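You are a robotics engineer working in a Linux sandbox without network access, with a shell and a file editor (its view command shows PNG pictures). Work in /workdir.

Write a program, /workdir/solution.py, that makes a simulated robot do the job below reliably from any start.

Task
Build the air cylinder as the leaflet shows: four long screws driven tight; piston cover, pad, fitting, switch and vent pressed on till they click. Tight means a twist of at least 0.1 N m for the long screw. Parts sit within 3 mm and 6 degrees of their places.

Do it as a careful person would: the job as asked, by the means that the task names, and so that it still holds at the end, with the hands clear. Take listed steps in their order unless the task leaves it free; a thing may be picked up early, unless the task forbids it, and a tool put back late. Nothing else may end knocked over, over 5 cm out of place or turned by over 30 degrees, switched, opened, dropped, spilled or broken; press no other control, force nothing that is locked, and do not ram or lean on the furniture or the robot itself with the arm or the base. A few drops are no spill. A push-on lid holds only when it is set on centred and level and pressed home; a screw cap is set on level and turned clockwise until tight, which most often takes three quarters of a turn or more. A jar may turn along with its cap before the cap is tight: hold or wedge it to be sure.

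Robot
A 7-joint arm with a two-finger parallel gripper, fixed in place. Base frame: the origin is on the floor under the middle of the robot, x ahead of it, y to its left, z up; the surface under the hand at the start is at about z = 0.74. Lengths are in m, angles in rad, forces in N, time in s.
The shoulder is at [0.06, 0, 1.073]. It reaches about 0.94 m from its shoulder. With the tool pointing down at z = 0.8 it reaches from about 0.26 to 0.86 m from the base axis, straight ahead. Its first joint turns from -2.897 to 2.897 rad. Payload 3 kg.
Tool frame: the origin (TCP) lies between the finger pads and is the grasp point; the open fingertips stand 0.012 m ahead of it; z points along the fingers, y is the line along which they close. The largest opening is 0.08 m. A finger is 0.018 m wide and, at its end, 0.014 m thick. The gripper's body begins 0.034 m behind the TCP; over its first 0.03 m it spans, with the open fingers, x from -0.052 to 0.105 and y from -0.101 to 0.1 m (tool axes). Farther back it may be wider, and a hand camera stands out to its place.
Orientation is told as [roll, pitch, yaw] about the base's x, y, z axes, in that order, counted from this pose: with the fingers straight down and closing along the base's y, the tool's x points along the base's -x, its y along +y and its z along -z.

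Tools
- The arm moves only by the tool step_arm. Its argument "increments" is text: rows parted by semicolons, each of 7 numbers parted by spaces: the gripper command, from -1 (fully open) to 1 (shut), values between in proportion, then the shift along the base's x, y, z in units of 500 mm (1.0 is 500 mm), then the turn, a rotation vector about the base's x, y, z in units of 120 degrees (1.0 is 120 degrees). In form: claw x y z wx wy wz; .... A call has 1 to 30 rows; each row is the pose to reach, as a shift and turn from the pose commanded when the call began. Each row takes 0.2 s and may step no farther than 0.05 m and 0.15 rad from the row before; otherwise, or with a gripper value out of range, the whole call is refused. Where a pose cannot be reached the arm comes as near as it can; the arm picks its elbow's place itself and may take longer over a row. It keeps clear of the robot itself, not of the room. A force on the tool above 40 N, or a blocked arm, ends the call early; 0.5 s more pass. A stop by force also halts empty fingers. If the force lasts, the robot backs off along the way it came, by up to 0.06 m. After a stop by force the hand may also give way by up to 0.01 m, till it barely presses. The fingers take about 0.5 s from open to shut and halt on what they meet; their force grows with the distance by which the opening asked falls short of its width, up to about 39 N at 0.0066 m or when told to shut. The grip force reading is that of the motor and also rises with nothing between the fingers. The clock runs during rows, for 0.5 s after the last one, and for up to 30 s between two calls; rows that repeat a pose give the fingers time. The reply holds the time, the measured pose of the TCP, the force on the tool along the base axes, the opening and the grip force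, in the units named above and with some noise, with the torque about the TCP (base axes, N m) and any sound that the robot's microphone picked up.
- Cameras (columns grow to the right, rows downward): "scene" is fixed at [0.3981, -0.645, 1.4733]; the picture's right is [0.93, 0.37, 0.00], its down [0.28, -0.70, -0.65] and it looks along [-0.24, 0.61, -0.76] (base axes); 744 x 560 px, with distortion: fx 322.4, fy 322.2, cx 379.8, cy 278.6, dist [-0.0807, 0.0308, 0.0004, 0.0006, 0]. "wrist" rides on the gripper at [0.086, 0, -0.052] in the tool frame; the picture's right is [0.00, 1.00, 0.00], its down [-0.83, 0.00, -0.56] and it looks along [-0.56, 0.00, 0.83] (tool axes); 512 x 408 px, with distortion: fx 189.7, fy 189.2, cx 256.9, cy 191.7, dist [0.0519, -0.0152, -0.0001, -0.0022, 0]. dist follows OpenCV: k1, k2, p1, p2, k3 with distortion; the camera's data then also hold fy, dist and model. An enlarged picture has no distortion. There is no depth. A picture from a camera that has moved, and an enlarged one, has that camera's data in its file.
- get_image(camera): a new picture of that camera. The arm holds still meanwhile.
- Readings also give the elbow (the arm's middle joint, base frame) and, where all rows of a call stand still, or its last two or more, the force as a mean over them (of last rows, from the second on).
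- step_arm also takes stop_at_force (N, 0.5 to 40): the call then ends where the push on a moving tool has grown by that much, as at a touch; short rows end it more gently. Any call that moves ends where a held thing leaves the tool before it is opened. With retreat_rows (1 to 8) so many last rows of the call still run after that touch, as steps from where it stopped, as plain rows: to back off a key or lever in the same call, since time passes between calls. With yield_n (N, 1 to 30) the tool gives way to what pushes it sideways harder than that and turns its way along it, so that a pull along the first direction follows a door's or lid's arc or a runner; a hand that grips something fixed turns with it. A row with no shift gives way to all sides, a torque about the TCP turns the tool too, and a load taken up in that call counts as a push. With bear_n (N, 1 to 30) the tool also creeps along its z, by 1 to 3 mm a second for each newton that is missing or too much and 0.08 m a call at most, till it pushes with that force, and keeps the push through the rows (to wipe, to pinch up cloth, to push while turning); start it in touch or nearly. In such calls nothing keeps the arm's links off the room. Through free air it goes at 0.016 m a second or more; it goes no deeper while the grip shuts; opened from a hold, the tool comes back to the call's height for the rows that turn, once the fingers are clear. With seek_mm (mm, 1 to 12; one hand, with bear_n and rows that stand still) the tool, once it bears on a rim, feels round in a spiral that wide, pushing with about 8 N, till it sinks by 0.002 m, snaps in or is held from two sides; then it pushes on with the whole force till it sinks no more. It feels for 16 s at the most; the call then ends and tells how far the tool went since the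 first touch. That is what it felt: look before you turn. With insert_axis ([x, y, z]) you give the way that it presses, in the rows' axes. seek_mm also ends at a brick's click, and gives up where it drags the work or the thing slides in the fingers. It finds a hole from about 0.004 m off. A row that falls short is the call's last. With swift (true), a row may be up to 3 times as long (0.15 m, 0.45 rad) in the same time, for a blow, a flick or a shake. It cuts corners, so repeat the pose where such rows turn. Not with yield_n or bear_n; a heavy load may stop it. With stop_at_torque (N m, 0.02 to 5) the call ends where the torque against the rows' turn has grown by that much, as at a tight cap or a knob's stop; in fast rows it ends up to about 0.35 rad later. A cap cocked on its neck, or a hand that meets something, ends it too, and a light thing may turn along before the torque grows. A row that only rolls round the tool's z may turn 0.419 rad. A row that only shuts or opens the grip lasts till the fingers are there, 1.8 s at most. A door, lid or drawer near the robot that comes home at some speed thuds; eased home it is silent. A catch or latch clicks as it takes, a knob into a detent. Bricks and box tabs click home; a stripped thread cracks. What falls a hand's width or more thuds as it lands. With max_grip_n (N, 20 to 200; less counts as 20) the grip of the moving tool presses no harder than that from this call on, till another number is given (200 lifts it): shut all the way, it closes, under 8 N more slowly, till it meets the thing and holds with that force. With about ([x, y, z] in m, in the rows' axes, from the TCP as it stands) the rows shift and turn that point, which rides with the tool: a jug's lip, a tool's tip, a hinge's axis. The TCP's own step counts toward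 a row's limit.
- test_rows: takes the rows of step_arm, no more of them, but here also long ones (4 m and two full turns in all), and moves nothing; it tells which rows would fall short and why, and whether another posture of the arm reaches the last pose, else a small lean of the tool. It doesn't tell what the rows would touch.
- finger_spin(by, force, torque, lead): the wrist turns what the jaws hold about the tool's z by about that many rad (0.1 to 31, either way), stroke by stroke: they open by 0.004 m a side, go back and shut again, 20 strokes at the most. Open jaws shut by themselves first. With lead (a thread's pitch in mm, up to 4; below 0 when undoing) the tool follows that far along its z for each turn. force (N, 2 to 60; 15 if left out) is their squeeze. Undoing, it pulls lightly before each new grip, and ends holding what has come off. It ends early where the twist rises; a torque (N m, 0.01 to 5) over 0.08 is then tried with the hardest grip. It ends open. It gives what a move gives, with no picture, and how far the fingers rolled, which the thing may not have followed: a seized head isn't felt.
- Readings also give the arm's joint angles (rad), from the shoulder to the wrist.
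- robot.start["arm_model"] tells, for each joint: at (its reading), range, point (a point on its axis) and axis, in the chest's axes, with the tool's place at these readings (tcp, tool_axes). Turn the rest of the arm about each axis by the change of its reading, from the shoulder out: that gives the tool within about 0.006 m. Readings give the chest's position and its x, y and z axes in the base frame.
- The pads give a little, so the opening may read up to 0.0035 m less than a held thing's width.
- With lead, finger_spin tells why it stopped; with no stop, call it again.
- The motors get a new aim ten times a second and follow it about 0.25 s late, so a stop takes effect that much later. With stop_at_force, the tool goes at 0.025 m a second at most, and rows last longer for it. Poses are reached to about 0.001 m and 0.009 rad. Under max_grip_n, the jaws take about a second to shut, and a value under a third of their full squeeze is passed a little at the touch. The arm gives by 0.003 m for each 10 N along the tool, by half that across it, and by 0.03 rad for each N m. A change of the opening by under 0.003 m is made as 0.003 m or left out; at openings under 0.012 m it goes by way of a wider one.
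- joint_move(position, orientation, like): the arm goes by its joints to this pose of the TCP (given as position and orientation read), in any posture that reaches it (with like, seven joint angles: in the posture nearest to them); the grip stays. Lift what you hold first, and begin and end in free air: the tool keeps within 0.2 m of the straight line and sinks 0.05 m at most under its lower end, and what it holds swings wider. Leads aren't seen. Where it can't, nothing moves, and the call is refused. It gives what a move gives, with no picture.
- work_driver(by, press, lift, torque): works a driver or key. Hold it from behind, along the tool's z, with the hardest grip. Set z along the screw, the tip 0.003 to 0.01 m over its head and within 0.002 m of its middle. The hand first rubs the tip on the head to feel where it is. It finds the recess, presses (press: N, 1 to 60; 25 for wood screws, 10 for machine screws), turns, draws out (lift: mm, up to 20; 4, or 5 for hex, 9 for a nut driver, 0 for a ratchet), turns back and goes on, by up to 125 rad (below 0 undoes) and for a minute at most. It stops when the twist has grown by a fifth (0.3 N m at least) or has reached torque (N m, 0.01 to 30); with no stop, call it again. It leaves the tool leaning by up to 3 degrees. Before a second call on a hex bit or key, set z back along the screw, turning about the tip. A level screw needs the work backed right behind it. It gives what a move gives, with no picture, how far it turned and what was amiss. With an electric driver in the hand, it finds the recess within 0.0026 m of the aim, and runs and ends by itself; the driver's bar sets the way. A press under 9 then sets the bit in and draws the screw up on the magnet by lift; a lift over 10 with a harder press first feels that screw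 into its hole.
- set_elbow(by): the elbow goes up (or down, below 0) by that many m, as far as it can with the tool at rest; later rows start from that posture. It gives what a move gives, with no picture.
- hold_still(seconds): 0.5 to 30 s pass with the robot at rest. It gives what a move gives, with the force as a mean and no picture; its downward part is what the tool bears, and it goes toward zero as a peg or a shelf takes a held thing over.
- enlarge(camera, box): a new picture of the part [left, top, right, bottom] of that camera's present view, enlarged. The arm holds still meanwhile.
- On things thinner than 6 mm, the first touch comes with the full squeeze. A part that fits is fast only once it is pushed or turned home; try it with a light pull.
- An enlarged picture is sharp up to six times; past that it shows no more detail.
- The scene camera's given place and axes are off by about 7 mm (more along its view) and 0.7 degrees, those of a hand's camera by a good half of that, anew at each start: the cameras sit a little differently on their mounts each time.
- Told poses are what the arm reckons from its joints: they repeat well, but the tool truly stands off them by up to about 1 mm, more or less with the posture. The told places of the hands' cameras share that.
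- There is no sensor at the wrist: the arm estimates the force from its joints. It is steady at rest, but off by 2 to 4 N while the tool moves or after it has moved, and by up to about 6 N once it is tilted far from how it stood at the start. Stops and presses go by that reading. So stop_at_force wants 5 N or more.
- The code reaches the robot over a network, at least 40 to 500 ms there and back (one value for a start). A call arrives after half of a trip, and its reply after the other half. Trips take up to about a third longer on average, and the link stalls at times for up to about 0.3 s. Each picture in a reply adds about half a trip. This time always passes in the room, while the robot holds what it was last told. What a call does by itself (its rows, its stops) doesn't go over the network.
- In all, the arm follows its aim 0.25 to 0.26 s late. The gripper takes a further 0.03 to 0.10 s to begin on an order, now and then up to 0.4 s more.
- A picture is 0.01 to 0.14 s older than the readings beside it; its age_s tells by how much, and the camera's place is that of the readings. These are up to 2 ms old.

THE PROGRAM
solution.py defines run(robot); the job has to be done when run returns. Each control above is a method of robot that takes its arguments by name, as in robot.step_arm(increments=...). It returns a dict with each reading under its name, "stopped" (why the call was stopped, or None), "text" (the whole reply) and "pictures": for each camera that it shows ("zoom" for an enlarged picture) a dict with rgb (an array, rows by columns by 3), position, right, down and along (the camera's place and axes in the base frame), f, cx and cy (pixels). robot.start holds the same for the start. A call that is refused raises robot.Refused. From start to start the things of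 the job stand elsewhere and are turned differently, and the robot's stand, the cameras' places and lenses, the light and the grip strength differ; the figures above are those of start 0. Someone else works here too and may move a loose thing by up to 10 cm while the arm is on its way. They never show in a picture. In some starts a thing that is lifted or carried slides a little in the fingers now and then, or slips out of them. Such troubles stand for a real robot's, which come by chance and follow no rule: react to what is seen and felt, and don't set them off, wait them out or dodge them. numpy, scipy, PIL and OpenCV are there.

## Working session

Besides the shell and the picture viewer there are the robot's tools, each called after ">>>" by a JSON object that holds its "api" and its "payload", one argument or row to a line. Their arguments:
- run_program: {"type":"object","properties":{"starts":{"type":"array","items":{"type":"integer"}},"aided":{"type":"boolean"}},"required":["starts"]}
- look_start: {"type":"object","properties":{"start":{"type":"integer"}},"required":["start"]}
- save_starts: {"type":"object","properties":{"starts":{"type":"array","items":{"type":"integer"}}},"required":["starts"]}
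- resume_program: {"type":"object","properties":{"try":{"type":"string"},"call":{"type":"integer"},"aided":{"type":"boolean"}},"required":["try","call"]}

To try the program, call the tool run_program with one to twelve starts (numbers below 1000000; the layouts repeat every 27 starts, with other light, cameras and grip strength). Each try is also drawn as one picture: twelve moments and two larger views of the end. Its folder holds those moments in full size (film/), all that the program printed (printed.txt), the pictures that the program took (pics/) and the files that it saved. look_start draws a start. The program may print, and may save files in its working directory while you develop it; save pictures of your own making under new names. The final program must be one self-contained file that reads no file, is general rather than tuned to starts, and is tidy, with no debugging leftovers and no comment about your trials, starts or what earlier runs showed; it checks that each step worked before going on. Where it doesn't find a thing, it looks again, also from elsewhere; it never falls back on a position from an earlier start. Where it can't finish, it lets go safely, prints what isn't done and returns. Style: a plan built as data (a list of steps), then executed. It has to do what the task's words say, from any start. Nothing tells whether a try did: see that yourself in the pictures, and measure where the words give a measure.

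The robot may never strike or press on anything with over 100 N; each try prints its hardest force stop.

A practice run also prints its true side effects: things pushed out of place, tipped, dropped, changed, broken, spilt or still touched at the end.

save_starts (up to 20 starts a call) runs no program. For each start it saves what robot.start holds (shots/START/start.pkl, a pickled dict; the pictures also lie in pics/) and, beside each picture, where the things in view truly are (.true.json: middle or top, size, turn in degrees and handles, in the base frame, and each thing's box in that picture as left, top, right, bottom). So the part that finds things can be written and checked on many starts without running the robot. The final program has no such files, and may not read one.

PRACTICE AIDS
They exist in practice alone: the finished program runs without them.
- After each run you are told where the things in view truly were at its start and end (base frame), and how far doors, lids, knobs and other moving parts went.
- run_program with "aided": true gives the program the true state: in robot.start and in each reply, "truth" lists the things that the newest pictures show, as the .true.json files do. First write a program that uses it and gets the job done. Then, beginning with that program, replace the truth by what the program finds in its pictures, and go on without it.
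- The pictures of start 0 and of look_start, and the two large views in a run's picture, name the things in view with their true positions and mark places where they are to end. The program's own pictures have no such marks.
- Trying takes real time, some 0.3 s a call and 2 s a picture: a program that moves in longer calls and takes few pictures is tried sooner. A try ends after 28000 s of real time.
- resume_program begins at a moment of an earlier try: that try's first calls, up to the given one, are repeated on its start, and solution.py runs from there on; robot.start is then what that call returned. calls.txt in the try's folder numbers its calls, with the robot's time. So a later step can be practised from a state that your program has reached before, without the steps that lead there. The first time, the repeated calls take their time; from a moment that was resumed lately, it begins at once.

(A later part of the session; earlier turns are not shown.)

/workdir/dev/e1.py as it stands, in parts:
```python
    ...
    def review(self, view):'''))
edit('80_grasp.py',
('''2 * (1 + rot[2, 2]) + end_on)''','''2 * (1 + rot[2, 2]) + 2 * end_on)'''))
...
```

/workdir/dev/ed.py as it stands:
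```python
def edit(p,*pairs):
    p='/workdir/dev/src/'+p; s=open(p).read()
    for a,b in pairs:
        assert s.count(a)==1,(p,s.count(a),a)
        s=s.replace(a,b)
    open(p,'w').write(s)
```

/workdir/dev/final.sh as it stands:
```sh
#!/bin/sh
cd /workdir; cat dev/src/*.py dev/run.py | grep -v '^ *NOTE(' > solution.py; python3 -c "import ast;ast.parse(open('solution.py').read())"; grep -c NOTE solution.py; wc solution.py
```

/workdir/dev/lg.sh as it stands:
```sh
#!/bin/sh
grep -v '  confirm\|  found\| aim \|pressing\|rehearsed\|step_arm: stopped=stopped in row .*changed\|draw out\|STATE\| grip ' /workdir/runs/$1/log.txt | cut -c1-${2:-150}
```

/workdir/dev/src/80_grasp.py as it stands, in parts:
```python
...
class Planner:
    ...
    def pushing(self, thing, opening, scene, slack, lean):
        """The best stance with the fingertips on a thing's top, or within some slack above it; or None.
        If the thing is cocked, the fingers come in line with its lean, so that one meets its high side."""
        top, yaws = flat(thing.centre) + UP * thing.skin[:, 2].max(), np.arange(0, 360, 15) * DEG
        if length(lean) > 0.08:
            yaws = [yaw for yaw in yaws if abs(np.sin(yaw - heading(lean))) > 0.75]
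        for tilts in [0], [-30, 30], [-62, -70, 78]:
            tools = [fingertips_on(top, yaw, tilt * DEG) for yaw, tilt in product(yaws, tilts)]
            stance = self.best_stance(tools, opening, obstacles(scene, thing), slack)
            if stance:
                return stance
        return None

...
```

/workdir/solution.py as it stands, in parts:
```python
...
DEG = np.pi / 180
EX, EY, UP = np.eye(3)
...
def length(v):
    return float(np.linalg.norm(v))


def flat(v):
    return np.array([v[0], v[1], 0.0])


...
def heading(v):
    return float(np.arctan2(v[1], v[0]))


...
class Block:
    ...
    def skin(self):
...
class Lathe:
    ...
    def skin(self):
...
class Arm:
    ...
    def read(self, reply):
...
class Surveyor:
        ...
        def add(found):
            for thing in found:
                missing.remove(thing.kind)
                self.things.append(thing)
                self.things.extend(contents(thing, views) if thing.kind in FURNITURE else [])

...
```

```bash
cd /workdir; for s in 217 218 222 223; do echo "=== $s"; dev/lg.sh 042_start$s | grep -v 'holds fits\|plan \|lowered' | grep -A3 -B3 'TROUBLE\|touch' | cut -c1-160 | head -60; done
```

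```text
=== 217
 127.5    step_arm: stopped=None F=[-1.80 0.40 1.30] heard=thud
 129.0 locate seal score=0.37 off=[-0.50 0.87 14.37] lean=12.00 yaw=0.00 shift=[0.09 0.42 -0.32] #12
 129.0 locate seal score=0.46 off=[-0.64 0.35 16.73] lean=12.06 yaw=0.00 shift=[0.07 0.33 -0.11] #13
 146.3 touch height=-0.37 fall=0.00 force=[1.80 -3.50 0.80]
 148.4 == DO put the magnet in its place
 173.3    step_arm: stopped=None F=[-0.50 -1.00 0.40] heard=thud
 174.8 locate magnet score=0.48 off=[-0.04 0.18 -0.14] lean=0.40 yaw=0.00 shift=[0.23 0.37 -0.36] #17
--
 423.6 == DO put the pad in its place
 423.6 making room for pad 
 423.6 Transfer pad cost=0.16 opening=50.00 tilt=-14.98
 526.9    step_arm: stopped=None F=[-1.60 -3.30 5.70] the tool went since the first touch=[0.0003, -0.0001, 0.0002]
 526.9 felt short=4.74 aside=[0.59 -0.91 4.74] force=[-1.60 -3.30 5.70]
 530.3 locate pad score=0.37 off=[0.24 0.42 1.46] lean=1.37 yaw=0.00 shift=[0.02 0.28 -0.17] #45
 530.3 == DO press the pad on till it clicks
 539.2 touch height=0.73 fall=0.00 force=[0.40 -0.60 3.30]
 542.7    step_arm: stopped=None F=[-1.80 -2.80 22.90] heard=snap
=== 218
 163.0 == DO put the magnet in its place
 194.7 locate magnet score=0.27 off=[-2.83 -1.90 -2.36] lean=0.41 yaw=0.00 shift=[-0.17 -0.08 -0.19] #16
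 194.7 locate magnet score=0.44 off=[1.24 -0.32 17.80] lean=18.93 yaw=0.00 shift=[-0.07 0.00 -0.11] #17
 209.7 touch height=5.97 fall=5.83 force=[0.40 -0.70 4.30]
 215.9 locate magnet score=0.48 off=[-0.08 0.22 -0.33] lean=0.23 yaw=0.00 shift=[0.10 0.33 0.17] #18
 215.9 == DO put the seal in its place
 244.0    step_arm: stopped=None F=[0.40 1.10 -1.30] heard=thud
--
 410.2 Transfer bush cost=1.29 opening=35.50 tilt=-29.39
 448.1    REFUSED joint_move: it found no way there; nothing moved
 492.4   nearby bush here=0.15 there=0.45 shift=[3.19 -8.13 -0.02]
 492.4 TROUBLE things about the bush are not where they were 
 509.0    REFUSED joint_move: it found no way there; nothing moved
 527.4 locate bush score=0.52 off=[-0.69 -0.25 0.14] lean=1.03 yaw=0.00 shift=[1.24 0.87 1.46] #39
 527.4 == DO put the wiper in its place
--
 630.1 making room for pad 
 630.1 Transfer pad cost=0.22 opening=50.00 tilt=-14.95
 704.8   nearby pad here=0.01 there=0.03 shift=[-42.28 -21.09 -6.29]
 713.7 TROUBLE things about the pad are not where they were 
 750.0 locate pad score=0.64 off=[0.87 -1.17 0.36] lean=0.90 yaw=0.00 shift=[0.37 1.27 -0.43] #51
 750.0 == DO press the pad on till it clicks
 760.8 touch height=0.97 fall=0.00 force=[-0.70 0.30 0.90]
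 765.5    step_arm: stopped=None F=[-1.40 -2.50 19.90] heard=snap
=== 222
 113.8 == DO put the seal in its place
 139.1 locate seal score=0.46 off=[0.50 1.04 17.87] lean=16.67 yaw=0.00 shift=[0.40 0.14 -0.52] #12
 139.1 locate seal score=0.35 off=[0.43 0.61 20.24] lean=9.49 yaw=0.00 shift=[0.46 0.16 -0.72] #13
 155.5 touch height=0.65 fall=0.00 force=[-0.40 -0.60 3.90]
 157.7 == DO put the magnet in its place
 186.4 locate magnet score=0.18 off=[-1.63 -2.82 -2.76] lean=0.98 yaw=0.00 shift=[0.35 0.13 -0.36] #17
 186.4 locate magnet score=0.23 off=[0.25 0.24 12.11] lean=4.13 yaw=0.00 shift=[0.30 -0.01 -0.44] #18
 202.3 touch height=0.45 fall=0.00 force=[0.40 -1.30 2.10]
 204.5 == DO put the seal in its place
 230.2    step_arm: stopped=None F=[-0.30 2.60 2.70] heard=thud
 231.8 locate seal score=0.69 off=[-0.15 0.10 0.68] lean=0.20 yaw=0.00 shift=[0.47 -0.02 -0.50] #22
--
 614.7   nearby pad here=0.08 there=0.50 shift=[22.00 19.45 -6.23]
 643.8 locate pad score=0.62 off=[-0.15 0.04 0.59] lean=0.14 yaw=0.00 shift=[0.50 0.11 0.10] #50
 643.8 == DO press the pad on till it clicks
 648.9 touch height=1.25 fall=0.00 force=[-0.60 1.60 1.60]
 652.8    step_arm: stopped=None F=[-0.60 -1.30 21.70] heard=snap
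=== 223
 391.1 == DO put the wiper in its place
 422.6 locate wiper score=0.18 off=[0.38 -0.33 13.03] lean=4.35 yaw=0.00 shift=[0.26 -0.42 -0.39] #40
 422.6 locate wiper score=0.19 off=[0.42 -0.33 13.10] lean=3.75 yaw=0.00 shift=[0.34 -0.45 -0.73] #41
 429.2 touch height=9.61 fall=0.00 force=[-0.80 -0.90 1.30]
 433.3 locate wiper score=0.29 off=[1.19 0.14 11.46] lean=17.30 yaw=0.00 shift=[0.45 -0.33 -0.09] #42
 433.3 locate wiper score=0.32 off=[1.14 0.22 11.85] lean=16.94 yaw=0.00 shift=[0.74 -0.65 -0.91] #43
 439.9 touch height=9.71 fall=0.00 force=[-1.90 -1.00 2.50]
 443.9 locate wiper score=0.27 off=[0.61 0.29 12.11] lean=16.52 yaw=0.00 shift=[0.51 -0.33 -0.16] #44
 443.9 locate wiper score=0.31 off=[1.06 0.22 11.76] lean=15.83 yaw=0.00 shift=[0.88 -0.57 -0.90] #45
 450.6 touch height=9.71 fall=0.00 force=[-2.10 -0.90 2.70]
 454.6 locate wiper score=0.28 off=[0.72 0.00 10.37] lean=10.78 yaw=0.00 shift=[0.52 -0.56 -0.06] #46
 454.6 locate wiper score=0.31 off=[0.52 0.10 10.46] lean=7.82 yaw=0.00 shift=[1.02 -0.72 -0.88] #47
 454.6 TROUBLE the wiper is stuck above its seat 
 460.6   nearby wiper here=0.28 there=0.02 shift=[124.64 -83.41 -170.76]
 480.1 locate wiper score=0.36 off=[0.02 -0.17 0.51] lean=0.24 yaw=0.00 shift=[0.66 -0.56 0.01] #51
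 480.1 XX pad up=1.00
--
 533.4 making room for pad 
 533.4 Transfer pad cost=0.49 opening=50.00 tilt=-19.43
 599.2   nearby pad here=0.26 there=0.27 shift=[0.05 0.25 -0.13]
 625.7    step_arm: stopped=stopped in row 8: it sank and bears again, or is held from t F=[-4.30 -0.80 4.20] the tool went since the first touch=[0.0
 625.7 felt short=3.03 aside=[0.55 -0.82 3.03] force=[-4.30 -0.80 4.20]
 628.3 locate pad score=0.60 off=[0.24 0.80 0.91] lean=0.86 yaw=0.00 shift=[1.22 0.61 0.92] #58
 628.3 == DO press the pad on till it clicks
 637.0 touch height=1.21 fall=0.00 force=[0.00 -0.30 0.90]
 640.6    step_arm: stopped=None F=[-4.00 0.80 20.40] heard=snap
```

```bash
cd /workdir; cp -r dev/src dev/src_bak6; python3 - <<'E'
import sys
sys.path.insert(0,'dev')
from ed import edit
edit('80_grasp.py',("""        If the thing is cocked, the fingers come in line with its lean, so that one meets its high side.\"\"\"
        top, yaws = flat(thing.centre) + UP * thing.skin[:, 2].max(), np.arange(0, 360, 15) * DEG
        if length(lean) > 0.08:
            yaws = [yaw for yaw in yaws if abs(np.sin(yaw - heading(lean))) > 0.75]
        for tilts in [0], [-30, 30], [-62, -70, 78]:
""","""        If the thing is cocked, fingers in line with its lean are liked best, as one of them meets its high side.\"\"\"
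        top, all_round = flat(thing.centre) + UP * thing.skin[:, 2].max(), np.arange(0, 360, 15) * DEG
        in_line = (np.abs(np.sin(all_round - heading(lean))) > 0.75) | (length(lean) < 0.08)
        for yaws, tilts in product((all_round[in_line], all_round[~in_line]), ([0], [-30, 30], [-62, -70, 78])):
"""))
E
dev/final.sh; awk 'length>120{print FILENAME": "FNR": "length}' solution.py
python3 - <<'E'
import ast,re,collections
src=open('/workdir/solution.py').read()
t=ast.parse(src)
names=collections.Counter(re.findall(r'[A-Za-z_]\w*',src))
defs=[]
for n in ast.walk(t):
    if isinstance(n,(ast.FunctionDef,ast.ClassDef)): defs.append(n.name)
    elif isinstance(n,(ast.Import,ast.ImportFrom)): defs+= [a.asname or a.name for a in n.names]
for n in t.body:
    if isinstance(n,ast.Assign):
        for x in ast.walk(n.targets[0]):
            if isinstance(x,ast.Name): defs.append(x.id)
print('once:',[d for d in defs if names[d]<2])
# unused locals
for f in ast.walk(t):
    if isinstance(f,ast.FunctionDef):
        st=set();ld=set()
        for n in ast.walk(f):
            if isinstance(n,ast.Name): (st if isinstance(n.ctx,ast.Store) else ld).add(n.id)
        args={a.arg for a in f.args.args}-{'self'}
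        un=(st|args)-ld-{'_'}
        if un: print(f.name,f.lineno,un)
# attributes set but never read
sa=collections.Counter();la=collections.Counter()
for n in ast.walk(t):
    if isinstance(n,ast.Attribute): (sa if isinstance(n.ctx,ast.Store) else la)[n.attr]+=1
print('attr unread',[a for a in sa if not la[a]])
print([ (i+1,l) for i,l in enumerate(src.split('\n')) if 'print(' in l or 'open(' in l])
E
```

```text
0
  2621  16132 131613 solution.py
once: []
hides 254 {'way'}
outline 272 {'eye'}
attr unread []
[(882, '                within[self.footprint(thing.skin) > 0] = 0'), (885, '    def footprint(self, points):'), (917, '                    cells = self.footprint(corners)'), (2595, '                print(f"While trying to {step}: {trouble}.")'), (2618, '        print(f"Stopped: {trouble}. Not done: {\'; \'.join(map(str, steps))}.")'), (2621, '        print("The air cylinder is built.")')]
```

```bash
cd /workdir; cat dev/src/30_models.py dev/src/40_sight.py
```

```text
# ---------------------------------------------------------------- the things of the job

@dataclass(eq=False)
class Grip:
    """A way to hold a thing, in mm and degrees."""
    point: tuple                # midway between the fingers, in the thing's frame
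    width: float
    depth: float = 9            # how far the fingertips go down past the point
    spins: tuple = ()           # turns of the hand about the thing's axis; any if it is round
    tilts: tuple = (-90, 90)    # how far the camera's side may be lowered and raised
    closed: float = 0           # the opening to ask for; a soft thing is gripped lightly
    squash: float = 0.001       # the share of its width that it may lose between the fingers


@dataclass(eq=False)
class Kind:
    """What is known of a sort of thing beforehand."""
    name: str
    shape: Shape
    rests: list                 # the ways it may stand or lie at first, as poses over a point of the bench
    folds: int = 0              # how often it looks the same in a turn about its axis; 0 if round
    grips: tuple = ()
    flips: bool = False         # either end may be up
    lean: float = 1 * DEG       # how far it may lean from a rest
    rise: float = 1 * MM        # how far it may lie above a rest
    phases: int = 1             # how many turns about its axis to try in a picture
    tumbles: tuple = ()         # further ways in which it may lie after a fall
    holes: tuple = ()           # (x, y, z, radius) in mm; they tell which way round it lies
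    blanks: tuple = ()          # likewise, the plain spots where a hole would be if it lay the other way up

    def likenesses(self, steps=24):
        """The turns in its own frame that leave it as it was."""
        spins = spins_of(self.folds or steps)
        flip = pose(2 * self.shape.centre * UP, turn(EY * np.pi))
        return spins + [flip @ spin for spin in spins if self.flips]


@dataclass(eq=False)
class Thing:
    kind: Kind
    pose: np.ndarray

    @property
    def centre(self):
        return apply(self.pose, self.kind.shape.centre)

    @property
    def skin(self):
        return apply(self.pose, self.kind.shape.skin)

    @property
    def upright(self):
        return abs(self.pose[2, 2]) > 0.7

    @property
    def tumbled(self):
        ups = [self.pose[2, 2], -self.pose[2, 2]][:1 + self.kind.flips]
        return all(abs(rest[2, 2] - up) > 0.5 for rest, up in product(self.kind.rests, ups))

    @property
    def yaw(self):
        return heading(self.pose[:3, 0]) * bool(self.kind.folds) if self.upright else heading(self.pose[:3, 2])

    def distance(self, points):
        return self.kind.shape.distance(apply(inverse(self.pose), points))

    def hides(self, points, eye):
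        back = inverse(self.pose)
        return self.kind.shape.hides(apply(back, points), apply(back, eye))


def standing(height=0.0):
    return pose(UP * height * MM)


def lying(near, far):
    """The rest of a turned body on two points of its profile, (radius, height) in mm."""
    rot = turn(EY * (np.pi / 2 + np.arctan2(near[0] - far[0], far[1] - near[1])))
    return pose(-rot @ np.array([near[0], 0, near[1]]) * MM, rot)


def tipped(axis, degrees, height):
    """The rest of a thing that has tipped about an axis, with its origin at a height in mm."""
    return pose(UP * height * MM, turn(axis * degrees * DEG))


def ring_kind(name, paint, outer, inner, bevel=1.0):
    return Kind(name, Shape(ring(paint, outer, inner, 8, bevel)), [standing()], 0, [Grip((0, 0, 4), outer, 3)], True,
                tumbles=[tipped(EY, 90, outer / 2)])


def rack_kind(name, x, y, height):
    return Kind(name, Shape(Block("wood", (-x, -y, 0), (x, y, height))), [standing()], 2)


BOLTS = [(x, y) for x in (-21.05, 21.05) for y in (-21.05, 21.05)]
PORT, POCKET, VENT_HOLE = (52.2, 0), (-49.7, 0), (0, 46.6)

FIXTURE = Kind("fixture", Shape(
    Block("grey", (-90, -55, 0), (90, 55, 12), 0.7),
    Block("grey", (-63.3, -29, 12), (67.7, 29, 34), 0.5),
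    Block("yellow", (-70, -53, 11.7), (70, -47.4, 12.1)),
    Lathe("steel", [(19.8, 34), (19.8, 42.5), (18.3, 44)], [(6.05, 34), (6.05, 43), (7.05, 44)]),
    lines=[circle(5.67, 34, at) for at in BOLTS] + [circle(5.1, 34, PORT)] + rectangle(-55.1, -7.4, -44.3, 7.4, 34),
), [standing()], 1)
LEAFLET = Kind("leaflet", Shape(Block("paper", (-211, 0, -2), (211, 301, 0))), [tipped(EX, 60, 2)], 1)
DRIVER_RACK = rack_kind("driver rack", 95, 35, 70)
SCREW_RACK = rack_kind("screw rack", 85, 30, 58)
SWITCH_RACK = rack_kind("switch rack", 105, 30, 22)
CAP_HOLDER = rack_kind("cap holder", 55, 25, 11.3)
GASKET_HOLDER = Kind("gasket holder", Shape(
    Block("wood", (-30, -35, 0), (30, 35, 8)), Block("wood", (-8, -30, 8), (8, 30, 16))), [standing()], 2)
HAND_DRIVER = Kind("hand driver", Shape(
    Lathe("lemon", [(10, 85), (11, 105), (15, 130), (15, 185), (11, 197)])), [standing()])
BIT_TIP = 7
DRIVER = Kind("electric driver", Shape(
    Lathe(NO_PAINT, [(0.8, BIT_TIP), (3.3, BIT_TIP + 5), (3.3, 92)], edges=False),
    Lathe(NO_PAINT, [(4.5, 92), (14.2, 99.5), (14.2, 117)]),
    Block("scarlet", (-4, -32, 104), (4, 0, 112), 0.8),
    Block("scarlet", (-21, -21, 117), (21, 21, 226), 6.5),
    lines=rectangle(-5.2, -1.2, 5.2, 1.2, 226) + rectangle(-1.2, -5.2, 1.2, 5.2, 226)
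    + [side[:, ::-1] for x in (-21.05, 21.05) for side in rectangle(131.4, -13, 195.5, 13, x)],
), [standing()], 1,
    [Grip((0, 0, 206), 42, spins=(0, 90, 180), tilts=(-90, 3)), Grip((0, 0, 170), 42, spins=(0, 90, 180, 270))],
    tumbles=[tipped(EY, 90, 21), tipped(EY, -90, 21), tipped(EX, -90, 21)])

SWITCH = Kind("switch", Shape(
    Block("orange", (-4, -6, 0), (4, 6, 14), 1), Block("orange", (-6, -8, 14), (6, 8, 54), 1.3),
    lines=[circle(2, 54)]), [standing(8)], 2,
    [Grip((0, 0, 44), 16, spins=(0, 180)), Grip((0, 0, 44), 12, spins=(90, 270))],
    tumbles=[tipped(EY, 90, 6), tipped(EX, 90, 8)])
GASKET = Kind("gasket", Shape(ring("red", 49.8, 40.3, 4, 0, 0)), [standing(16)], 0,
              [Grip((0, 0, 3), 50, 3.5), Grip((0, 0, 4), 50, 3)], True, tumbles=[standing()])
FITTING = Kind("fitting", Shape(
    Lathe("steel", [(3, 0), (4, 1), (4, 11.45)]),
    Nut("steel", 15.8, 11.45, 18.6),
    Lathe("black", [(7.3, 18.6), (7.3, 33.8)]),
    Lathe("blue", [(7.7, 33.8), (7.7, 37.05), (7.3, 37.45)], [(2.9, 33.8), (2.9, 37.05), (3.3, 37.45)]),
), [lying((7.9, 18), (7.7, 37))], 0, [Grip((0, 0, 31), 15), Grip((0, 0, 35), 15), Grip((0, 0, 15), 17)],
    lean=3 * DEG, phases=5, tumbles=[tipped(EY, 180, 37.45)])
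ROD = Kind("rod", Shape(
    Lathe("steel", [(4.8, 0), (5.8, 1), (5.8, 8), (18.5, 8), (18.5, 13)]),
    Lathe("steel", [(10, 13), (10, 37), (9, 38)]),
    Lathe("steel", [(8, 38), (8, 141.5), (7, 142.5), (5, 142.5), (5, 154.5), (4, 155.5)]),
), [standing(), lying((18.5, 13), (8, 142))], 0,
    [Grip((0, 0, z), 16) for z in (131, 95, 70, 52)] + [Grip((0, 0, 29), 20)], rise=4 * MM)
SEAL = ring_kind("seal", "blue", 39.3, 20.6)
MAGNET = ring_kind("magnet", "brown", 37.1, 20.7)
COVER = ring_kind("piston cover", "white", 37.1, 16.5, 0)
SPRING = Kind("spring", Shape(Coil("steel", 11.55, 1, 40, 8)), [standing()], 0, [Grip((0, 0, 30), 25)], True,
              phases=8, tumbles=[tipped(EY, 90, 12.5)])
BUMPER = ring_kind("bumper", "yellow", 30.1, 16.5)
BARREL = Kind("barrel", Shape(ring("grey", 48, 40.3, 100, 0.5, 1.2)), [standing()], 0,
              [Grip((0, 0, 96), 48, 7), Grip((0, 0, 80), 48)], True, tumbles=[tipped(EY, 90, 24)])
CAP = Kind("front cap", Shape(
    Block("grey", (-28.8, -28.8, 0), (28.8, 59.6, 18), 0.5),
    Lathe("grey", [(18.8, -6), (19.8, -5), (19.8, 0)], edges=False),
    lines=[circle(3.9, z, at) for at in BOLTS for z in (0, 18)]
    + [circle(12.2, 18), circle(12.2, -6), circle(18.8, -6), circle(4.85, 18, VENT_HOLE)],
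), [tipped(EX, -6, 7)], 1,
    [Grip((0, y, 9), 57.6, 8, (90, 270)) for y in (16, 30, 2, 42, -10)]
    + [Grip((0, y, 14), 57.6, 5, (90, 270)) for y in (16, 34, -2, 48, -17)], lean=8 * DEG, rise=4 * MM,
    tumbles=[tipped(EY, 180, 18), tipped(EX, 90, 28.8), tipped(EX, -90, 59.6)],
    holes=[(*at, z, 3) for at in BOLTS for z in (0, 18)] + [(*VENT_HOLE, 18, 4)], blanks=[(*VENT_HOLE, 0, 4)])
SCREW = Kind("long screw", Shape(
    Lathe("steel", [(2.3, 0), (3, 0.7), (3, 130.5), (5.4, 130.5), (5.4, 133.6), (4.5, 134.5)])),
    [], 0, [Grip((0, 0, 119), 6, tilts=(-7, 7)), Grip((0, 0, 114), 6), Grip((0, 0, 95), 6)],
    tumbles=[lying((3, 0.7), (5.4, 132))])
BUSH = Kind("bush", Shape(
    Lathe("brass", [(10.75, 0), (10.75, 16.5), (15, 16.5), (15, 20.5), (14.5, 21)], [(8.3, 0), (8.3, 20), (9.3, 21)]),
), [standing()], 0, [Grip((0, 0, 19), 30, 5), Grip((0, 0, 6), 21.5)],
    tumbles=[lying((10.75, 0), (15, 16.5)), tipped(EY, 180, 21)])
WIPER = ring_kind("wiper", "green", 26, 16.5)
PAD = Kind("pad", Shape(Lathe("black", [(18, 0), (18, 20.7), (15.2, 23.5)]), lines=[circle(5.5, 0)]), [standing()], 0,
           [Grip((0, 0, 14), 36, closed=31, squash=0.05)], tumbles=[tipped(EY, 90, 18), tipped(EY, 180, 23.5)],
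           holes=[(0, 0, 0, 5)], blanks=[(0, 0, 23.5, 5)])
VENT = Kind("vent", Shape(
    Lathe("brass", [(2.95, 0), (3.95, 1), (3.95, 11)]),
    Nut("brass", 17, 11, 17),
    Lathe("ochre", [(8.5, 17), (7.5, 42), (5.5, 44)]),
), [lying((8.5, 17), (7.5, 42))], 0, [Grip((0, 0, 31), 16), Grip((0, 0, 37), 15.5), Grip((0, 0, 15), 18.3)],
    lean=3 * DEG, phases=5)

LOOSE = [FITTING, ROD, SEAL, MAGNET, SEAL, COVER, SPRING, BUMPER, BARREL, CAP, BUSH, WIPER, PAD, VENT]
FURNITURE = {       # with what belongs to each piece, in its frame
    LEAFLET: [(LEAFLET, pose([0, 0.301, 0], turn(EX * -120 * DEG)))],
    DRIVER_RACK: [(DRIVER, pose([-0.0425, 0, 0])), (HAND_DRIVER, pose([0.0425, 0, 0]))],
    SCREW_RACK: [(SCREW, pose([x, 0, 0.008])) for x in (-0.06, -0.02, 0.02, 0.06)],
    SWITCH_RACK: [(SWITCH, pose([0.075, 0, 0.008]))],
    GASKET_HOLDER: [(GASKET, standing(16))],
    CAP_HOLDER: [],
}


@lru_cache
def fingers_shape(opening_mm):
    """The fingers in the tool's frame."""
    gap = opening_mm / 2
    return Shape(*[Block("black", (-x, side * (gap + y0), z0), (x, side * (gap + y1), z1)) for side in (-1, 1)
                   for x, y0, y1, z0, z1 in [(9, 0, 14, -6, 12), (10, 4, 20, -20, -6), (11, 4, 27, -35, -20)]])


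PALM = Shape(Block("white", (-23, -104, -50), (23, 104, -34)), Block("white", (-28, -104, -70), (28, 104, -50)),
             Block("white", (-32, -104, -104), (32, 104, -70)), Block("black", (-53, -16, -77), (-23, 16, -34)))
WRIST = Shape(Block("black", (23, -7, -92), (75, 7, -55)), Block("black", (68, -16, -70), (91, 16, -34)),
              Block("black", (91, -16, -66), (98, 16, -38)), Block("black", (98, -16, -62), (105, 16, -46)),
              Block("white", (-45, -45, -170), (45, 45, -104)), Block("white", (-33, -95, -152), (33, 95, -104)))


@lru_cache
def hand_kind(opening_mm):
    """What the wrist camera can see of the hand."""
    return Kind("hand", Shape(*fingers_shape(opening_mm).solids, *PALM.solids), [])



# ---------------------------------------------------------------- pictures

# Mean and spread of each paint, as colours_of gives them, less the colour of the bench.
PAINTS = {
    "bench": ((0.0, 0.0, -0.1), (0.04, 0.04, 0.55)),
    "wood": ((0.38, -0.5, 0.0), (0.07, 0.11, 0.55)),
    "paper": ((0.19, -0.2, 0.25), (0.05, 0.06, 0.5)),
    "grey": ((0.13, -0.13, -0.05), (0.045, 0.045, 0.5)),
    "steel": ((0.16, -0.15, 0.05), (0.06, 0.06, 0.5)),
    "white": ((0.18, -0.19, 0.4), (0.05, 0.05, 0.3)),
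    "black": ((0.11, -0.09, -1.05), (0.1, 0.1, 0.38)),
    "blue": ((-0.2, 0.32, -0.25), (0.14, 0.11, 0.4)),
    "brown": ((0.28, -0.18, -0.45), (0.08, 0.07, 0.3)),
    "yellow": ((0.3, -0.85, 0.15), (0.1, 0.25, 0.4)),
    "brass": ((0.31, -0.65, -0.05), (0.1, 0.26, 0.6)),
    "ochre": ((0.39, -0.56, -0.4), (0.1, 0.22, 0.3)),
    "green": ((-0.3, -0.45, -0.1), (0.14, 0.18, 0.4)),
    "red": ((0.85, -0.38, -0.5), (0.25, 0.14, 0.5)),
    "scarlet": ((1.13, -0.25, -0.7), (0.17, 0.08, 0.5)),
    "lemon": ((0.44, -1.4, 0.0), (0.1, 0.3, 0.5)),
    "orange": ((0.68, -0.62, -0.2), (0.18, 0.15, 0.4)),
}
DULL_PAINTS = ("grey", "steel", "white", "black")       # the room beyond the bench has these too


def colours_of(rgb):
    """Redness, blueness and brightness, as logarithms."""
    r, g, b = cv2.split(np.log(cv2.GaussianBlur(rgb.astype(np.float32), (0, 0), 0.7) + 8))
    return np.dstack([r - g, b - g, g])


def bench_colour(rgb):
    colours = colours_of(rgb)
    blue = colours[..., 1] - colours[..., 0]
    return np.median(colours[blue > np.percentile(blue, 85) - 0.12], 0)


class View:
    """An undistorted wrist picture, with the poses of the camera that took it and of the tool."""

    def __init__(self, picture, camera, tool, opening, bench):
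        self.rgb = np.asarray(picture["rgb"])
        self.f, self.centre = picture["f"], np.array([picture["cx"], picture["cy"]]) - 0.5
        self.size = np.array(self.rgb.shape[1::-1])
        self.camera, self.tool, self.bench = camera, tool, bench
        self.hand = Thing(hand_kind(round(opening / MM)), tool)
        self.tones = np.log(self.rgb.astype(np.float32) + 16)
        self.ridge_maps, self.paint_maps = {}, {}

    def project(self, points):
        """Pixels of points in the camera's frame."""
        return self.centre + self.f * points[..., :2] / np.maximum(points[..., 2:], 1e-3)

    def pixels(self, points):
        return self.project(apply(inverse(self.camera), points))

    def within(self, pixels, margin=0):
        return ((pixels >= margin) & (pixels <= self.size - 1 - margin)).all(-1)

    def shows(self, points, screens=()):
        """Which points are in the picture and not behind the hand or the screening things."""
        seen = self.within(self.pixels(points), 4)
        for thing in [self.hand, *screens]:
            seen[seen] = ~thing.hides(points[seen], self.camera[:3, 3])
        return seen

    @cached_property
    def clear(self):
        """1 where the hand leaves the picture free, else 0."""
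        grid = np.stack(np.meshgrid(*(np.arange(0, n, 4) for n in self.size)), -1)
        rays = np.dstack([(grid - self.centre) / self.f, np.ones(grid.shape[:2])]).reshape(-1, 3)
        hidden = self.hand.hides(apply(self.camera, rays), self.camera[:3, 3]).reshape(grid.shape[:2])
        return cv2.resize(cv2.erode(1 - hidden.astype(np.float32), np.ones((3, 3))), tuple(self.size))

    def beside(self, things):
        """The same view, in which what the things account for counts as not seen."""
        view = copy(self)
        view.clear = self.clear.copy()
        for thing in things:
            for paint, skin in thing.kind.shape.painted.items():
                points = apply(inverse(self.camera) @ thing.pose, skin)
                pixels = self.project(points[points[:, 2] > 0.02])
                if self.within(pixels).any():
                    outline = cv2.fillConvexPoly(0 * self.clear, cv2.convexHull(pixels.round().astype(np.int32)), 1)
                    matching = np.minimum(1, 2 * self.likeness(paint)) * cv2.dilate(outline, np.ones((3, 3)))
                    view.clear *= 1 - cv2.dilate(matching, np.ones((3, 3)))
        return view

    def likeness(self, paint):
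        """How like a paint each pixel is, from 0 to 1."""
        if paint not in self.paint_maps:
            mean, spread = np.array(PAINTS[paint], np.float32)
            unlike = (((colours_of(self.rgb) - self.bench - mean) / spread) ** 2).sum(2)
            self.paint_maps[paint] = (1 / (1 + (unlike / 4) ** 2)).astype(np.float32)
        return self.paint_maps[paint]

    def ridges(self, blur):
        """Edge strength (0 to 1) as a vector at twice the angle of the edge's normal."""
        if blur not in self.ridge_maps:
            soft = cv2.GaussianBlur(self.tones, (0, 0), max(1.0, blur / 2))
            gx, gy = (cv2.Sobel(soft, cv2.CV_32F, 1 - k, k, scale=max(1.0, blur / 2) / 8) for k in (0, 1))
            xx, yy, xy = (gx * gx).mean(2), (gy * gy).mean(2), (gx * gy).mean(2)
            floor = max(0.02 ** 2, 6 * float(np.median(xx + yy)))
            ridge = np.dstack([xx - yy, 2 * xy]) / (xx + yy + floor)[..., None]
            self.ridge_maps[blur] = cv2.GaussianBlur(ridge, (0, 0), blur / 2)
        return self.ridge_maps[blur]


def sample(image, pixels):
    """The image's values at an array of pixels, whose last axis is (column, row)."""
    return cv2.remap(image, pixels.astype(np.float32), None, cv2.INTER_LINEAR, borderMode=cv2.BORDER_REPLICATE)


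@dataclass
class Sighting:
    """A shape in a view: place(x) is its pose for the unknowns x; screens are things that may hide it."""
    view: View
    shape: Shape
    place: object
    screens: list = field(default_factory=list)

    def edges(self, x, count):
        """Visible edge points: their pixels, normals and motion with the unknowns."""
        t, view = self.place(x), self.view
        eye = apply(inverse(t), view.camera[:3, 3])
        step = max(self.shape.radius / count, 2.5 * length(eye - self.shape.centre) / view.f)
        points, ways = self.shape.edges(eye, step)
        seen = view.shows(apply(t, points), self.screens)
        points, ways = points[seen], ways[seen]
        pixels = view.pixels(apply(t, points))
        along = unit(view.pixels(apply(t, points + ways * 1e-4)) - pixels)
        motion = np.stack([(view.pixels(apply(self.place(x + 1e-5 * d), points)) - pixels) / 1e-5
                           for d in np.eye(len(x))], -1)
        return pixels, along[:, ::-1] * [1, -1], motion


def search_edges(sightings, x, spread, rng):
    """The unknowns near x at which most model edges lie on picture edges: a
    random search that narrows down, on ever sharper pictures."""
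    edges = [s.edges(x, 10) for s in sightings]
    motion = np.concatenate([m for _, _, m in edges]) * spread
    if len(motion) < 10:
        return x
    reach = np.sqrt((motion ** 2).sum((1, 2)).mean())
    tries = rng.normal(size=(1500, len(x)))
    scatter = np.minimum(1, 1 / (np.sqrt((motion ** 2).sum(1).mean(0)) + 1e-9))
    for blur in [b for b in (12, 8, 5, 3, 2) if b <= max(reach / 3, 2)][-4:] + [2]:
        score = np.zeros(len(tries))
        for sighting, (pixels, normal, moves) in zip(sightings, edges):
            if len(pixels):
                ridge = sample(sighting.view.ridges(blur), pixels + np.tensordot(tries * spread, moves, (1, 2)))
                double = np.stack([normal[:, 0] ** 2 - normal[:, 1] ** 2, 2 * normal[:, 0] * normal[:, 1]], 1)
                score += ridge.reshape(len(tries), -1) @ double.ravel()
        score = score / len(motion) - 0.004 * (tries ** 2).sum(1)
        best = tries[np.argsort(-score)[:40]]
        jitter = rng.normal(size=(600, len(x))) * np.minimum(0.6, scatter * blur * 0.6)
        tries = np.vstack([best, best[(rng.random(600) ** 2 * 40).astype(int)] + jitter])
    return x + best[0] * spread


def nearest_edges(view, pixels, normal, width):
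    """For each point: how far along its normal the likeliest picture edge lies, and its weight."""
    steps = np.arange(-np.ceil(2.5 * width) - 2, np.ceil(2.5 * width) + 2.1, 0.5)
    across = pixels[:, None] + steps[:, None] * normal[:, None]
    along = normal[:, None, ::-1] * [1, -1]
    profile = sum(sample(view.tones, across + k * along) for k in (-1.5, -0.5, 0.5, 1.5)) / 4
    slope = np.sqrt(((profile[:, 3:] - profile[:, :-3]) ** 2).mean(2)) / 1.5
    slope = (slope[:, 1:] + slope[:, :-1]) / 2
    before, here, after = slope[:, :-2], slope[:, 1:-1], slope[:, 2:]
    offset = steps[3:-3] + 0.25 * (before - after) / np.minimum(before - 2 * here + after, -1e-9)
    strength = np.where((here > before) & (here >= after), here ** 2 / (here ** 2 + 0.025 ** 2), 0)
    pick = (np.arange(len(pixels)), (strength * np.exp(-0.5 * (offset / width) ** 2)).argmax(1))
    return np.where(strength[pick] > 0, offset[pick], 0), strength[pick]


def fit_edges(sightings, spread):
    """Finds the unknowns (0 +- spread) that lay the shapes' edges on the pictures'.
    Returns them with the share of the edges in view, at first or at last, that the pictures bear out."""
    spread = np.asarray(spread, float)
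    x, support = np.zeros(len(spread)), 0.0
    expected = sum(len(sighting.edges(x, 25)[0]) for sighting in sightings)
    x = search_edges(sightings, x, spread, np.random.default_rng(0))
    for width in (2.5, 2.0, 1.5, 1.2, 1.0):
        rows, offsets, weights = [], [], []
        for sighting in sightings:
            pixels, normal, motion = sighting.edges(x, 25)
            if len(pixels):
                offset, weight = nearest_edges(sighting.view, pixels, normal, width)
                rows.append((motion * normal[..., None]).sum(1) * spread)
                offsets.append(offset)
                weights.append(weight)
        if not rows:
            return x, 0.0
        rows, offsets, weights = np.vstack(rows), np.concatenate(offsets), np.concatenate(weights)
        step = np.zeros(len(x))
        for _ in range(4):
            trust = weights / (1 + ((offsets - rows @ step) / width) ** 2) ** 2
            gain = rows.T * trust * 0.1
            step = np.linalg.solve(gain @ rows + np.eye(len(x)), gain @ offsets - x / spread)
        x = x + step * spread
        support = float(trust.sum() / (max(len(trust), expected) + 8))
    return x, support


def measure(thing, views, spread, screens=(), frame=None):
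    """The thing where the views show it, and the share of its edges that they bear out. The spread is that of
    its shift along and turn about a frame's axes (the base's, at its centre), and maybe of its squash along y."""
    frame = pose(thing.centre) if frame is None else frame
    fits = []
    for spin in spins_of(thing.kind.phases):
        def place(x, within=inverse(frame) @ thing.pose @ spin):
            return frame @ pose(x[:3], turn(x[3:6])) @ np.diag([1, 1 - sum(x[6:]), 1, 1]) @ within

        x, support = fit_edges([Sighting(view, thing.kind.shape, place, in_line(screens, thing, view))
                                for view in views], spread)
        fits.append((Thing(thing.kind, place(x[:6])), support))
    return max(fits, key=lambda fit: fit[1])


def in_line(things, target, view):
    """Those of the things that may stand between a view's camera and the target."""
    way = unit(target.centre - view.camera[:3, 3])
    return [thing for thing in things if length(np.cross(thing.centre - target.centre, way))
            < thing.kind.shape.radius + target.kind.shape.radius + 10 * MM]
```

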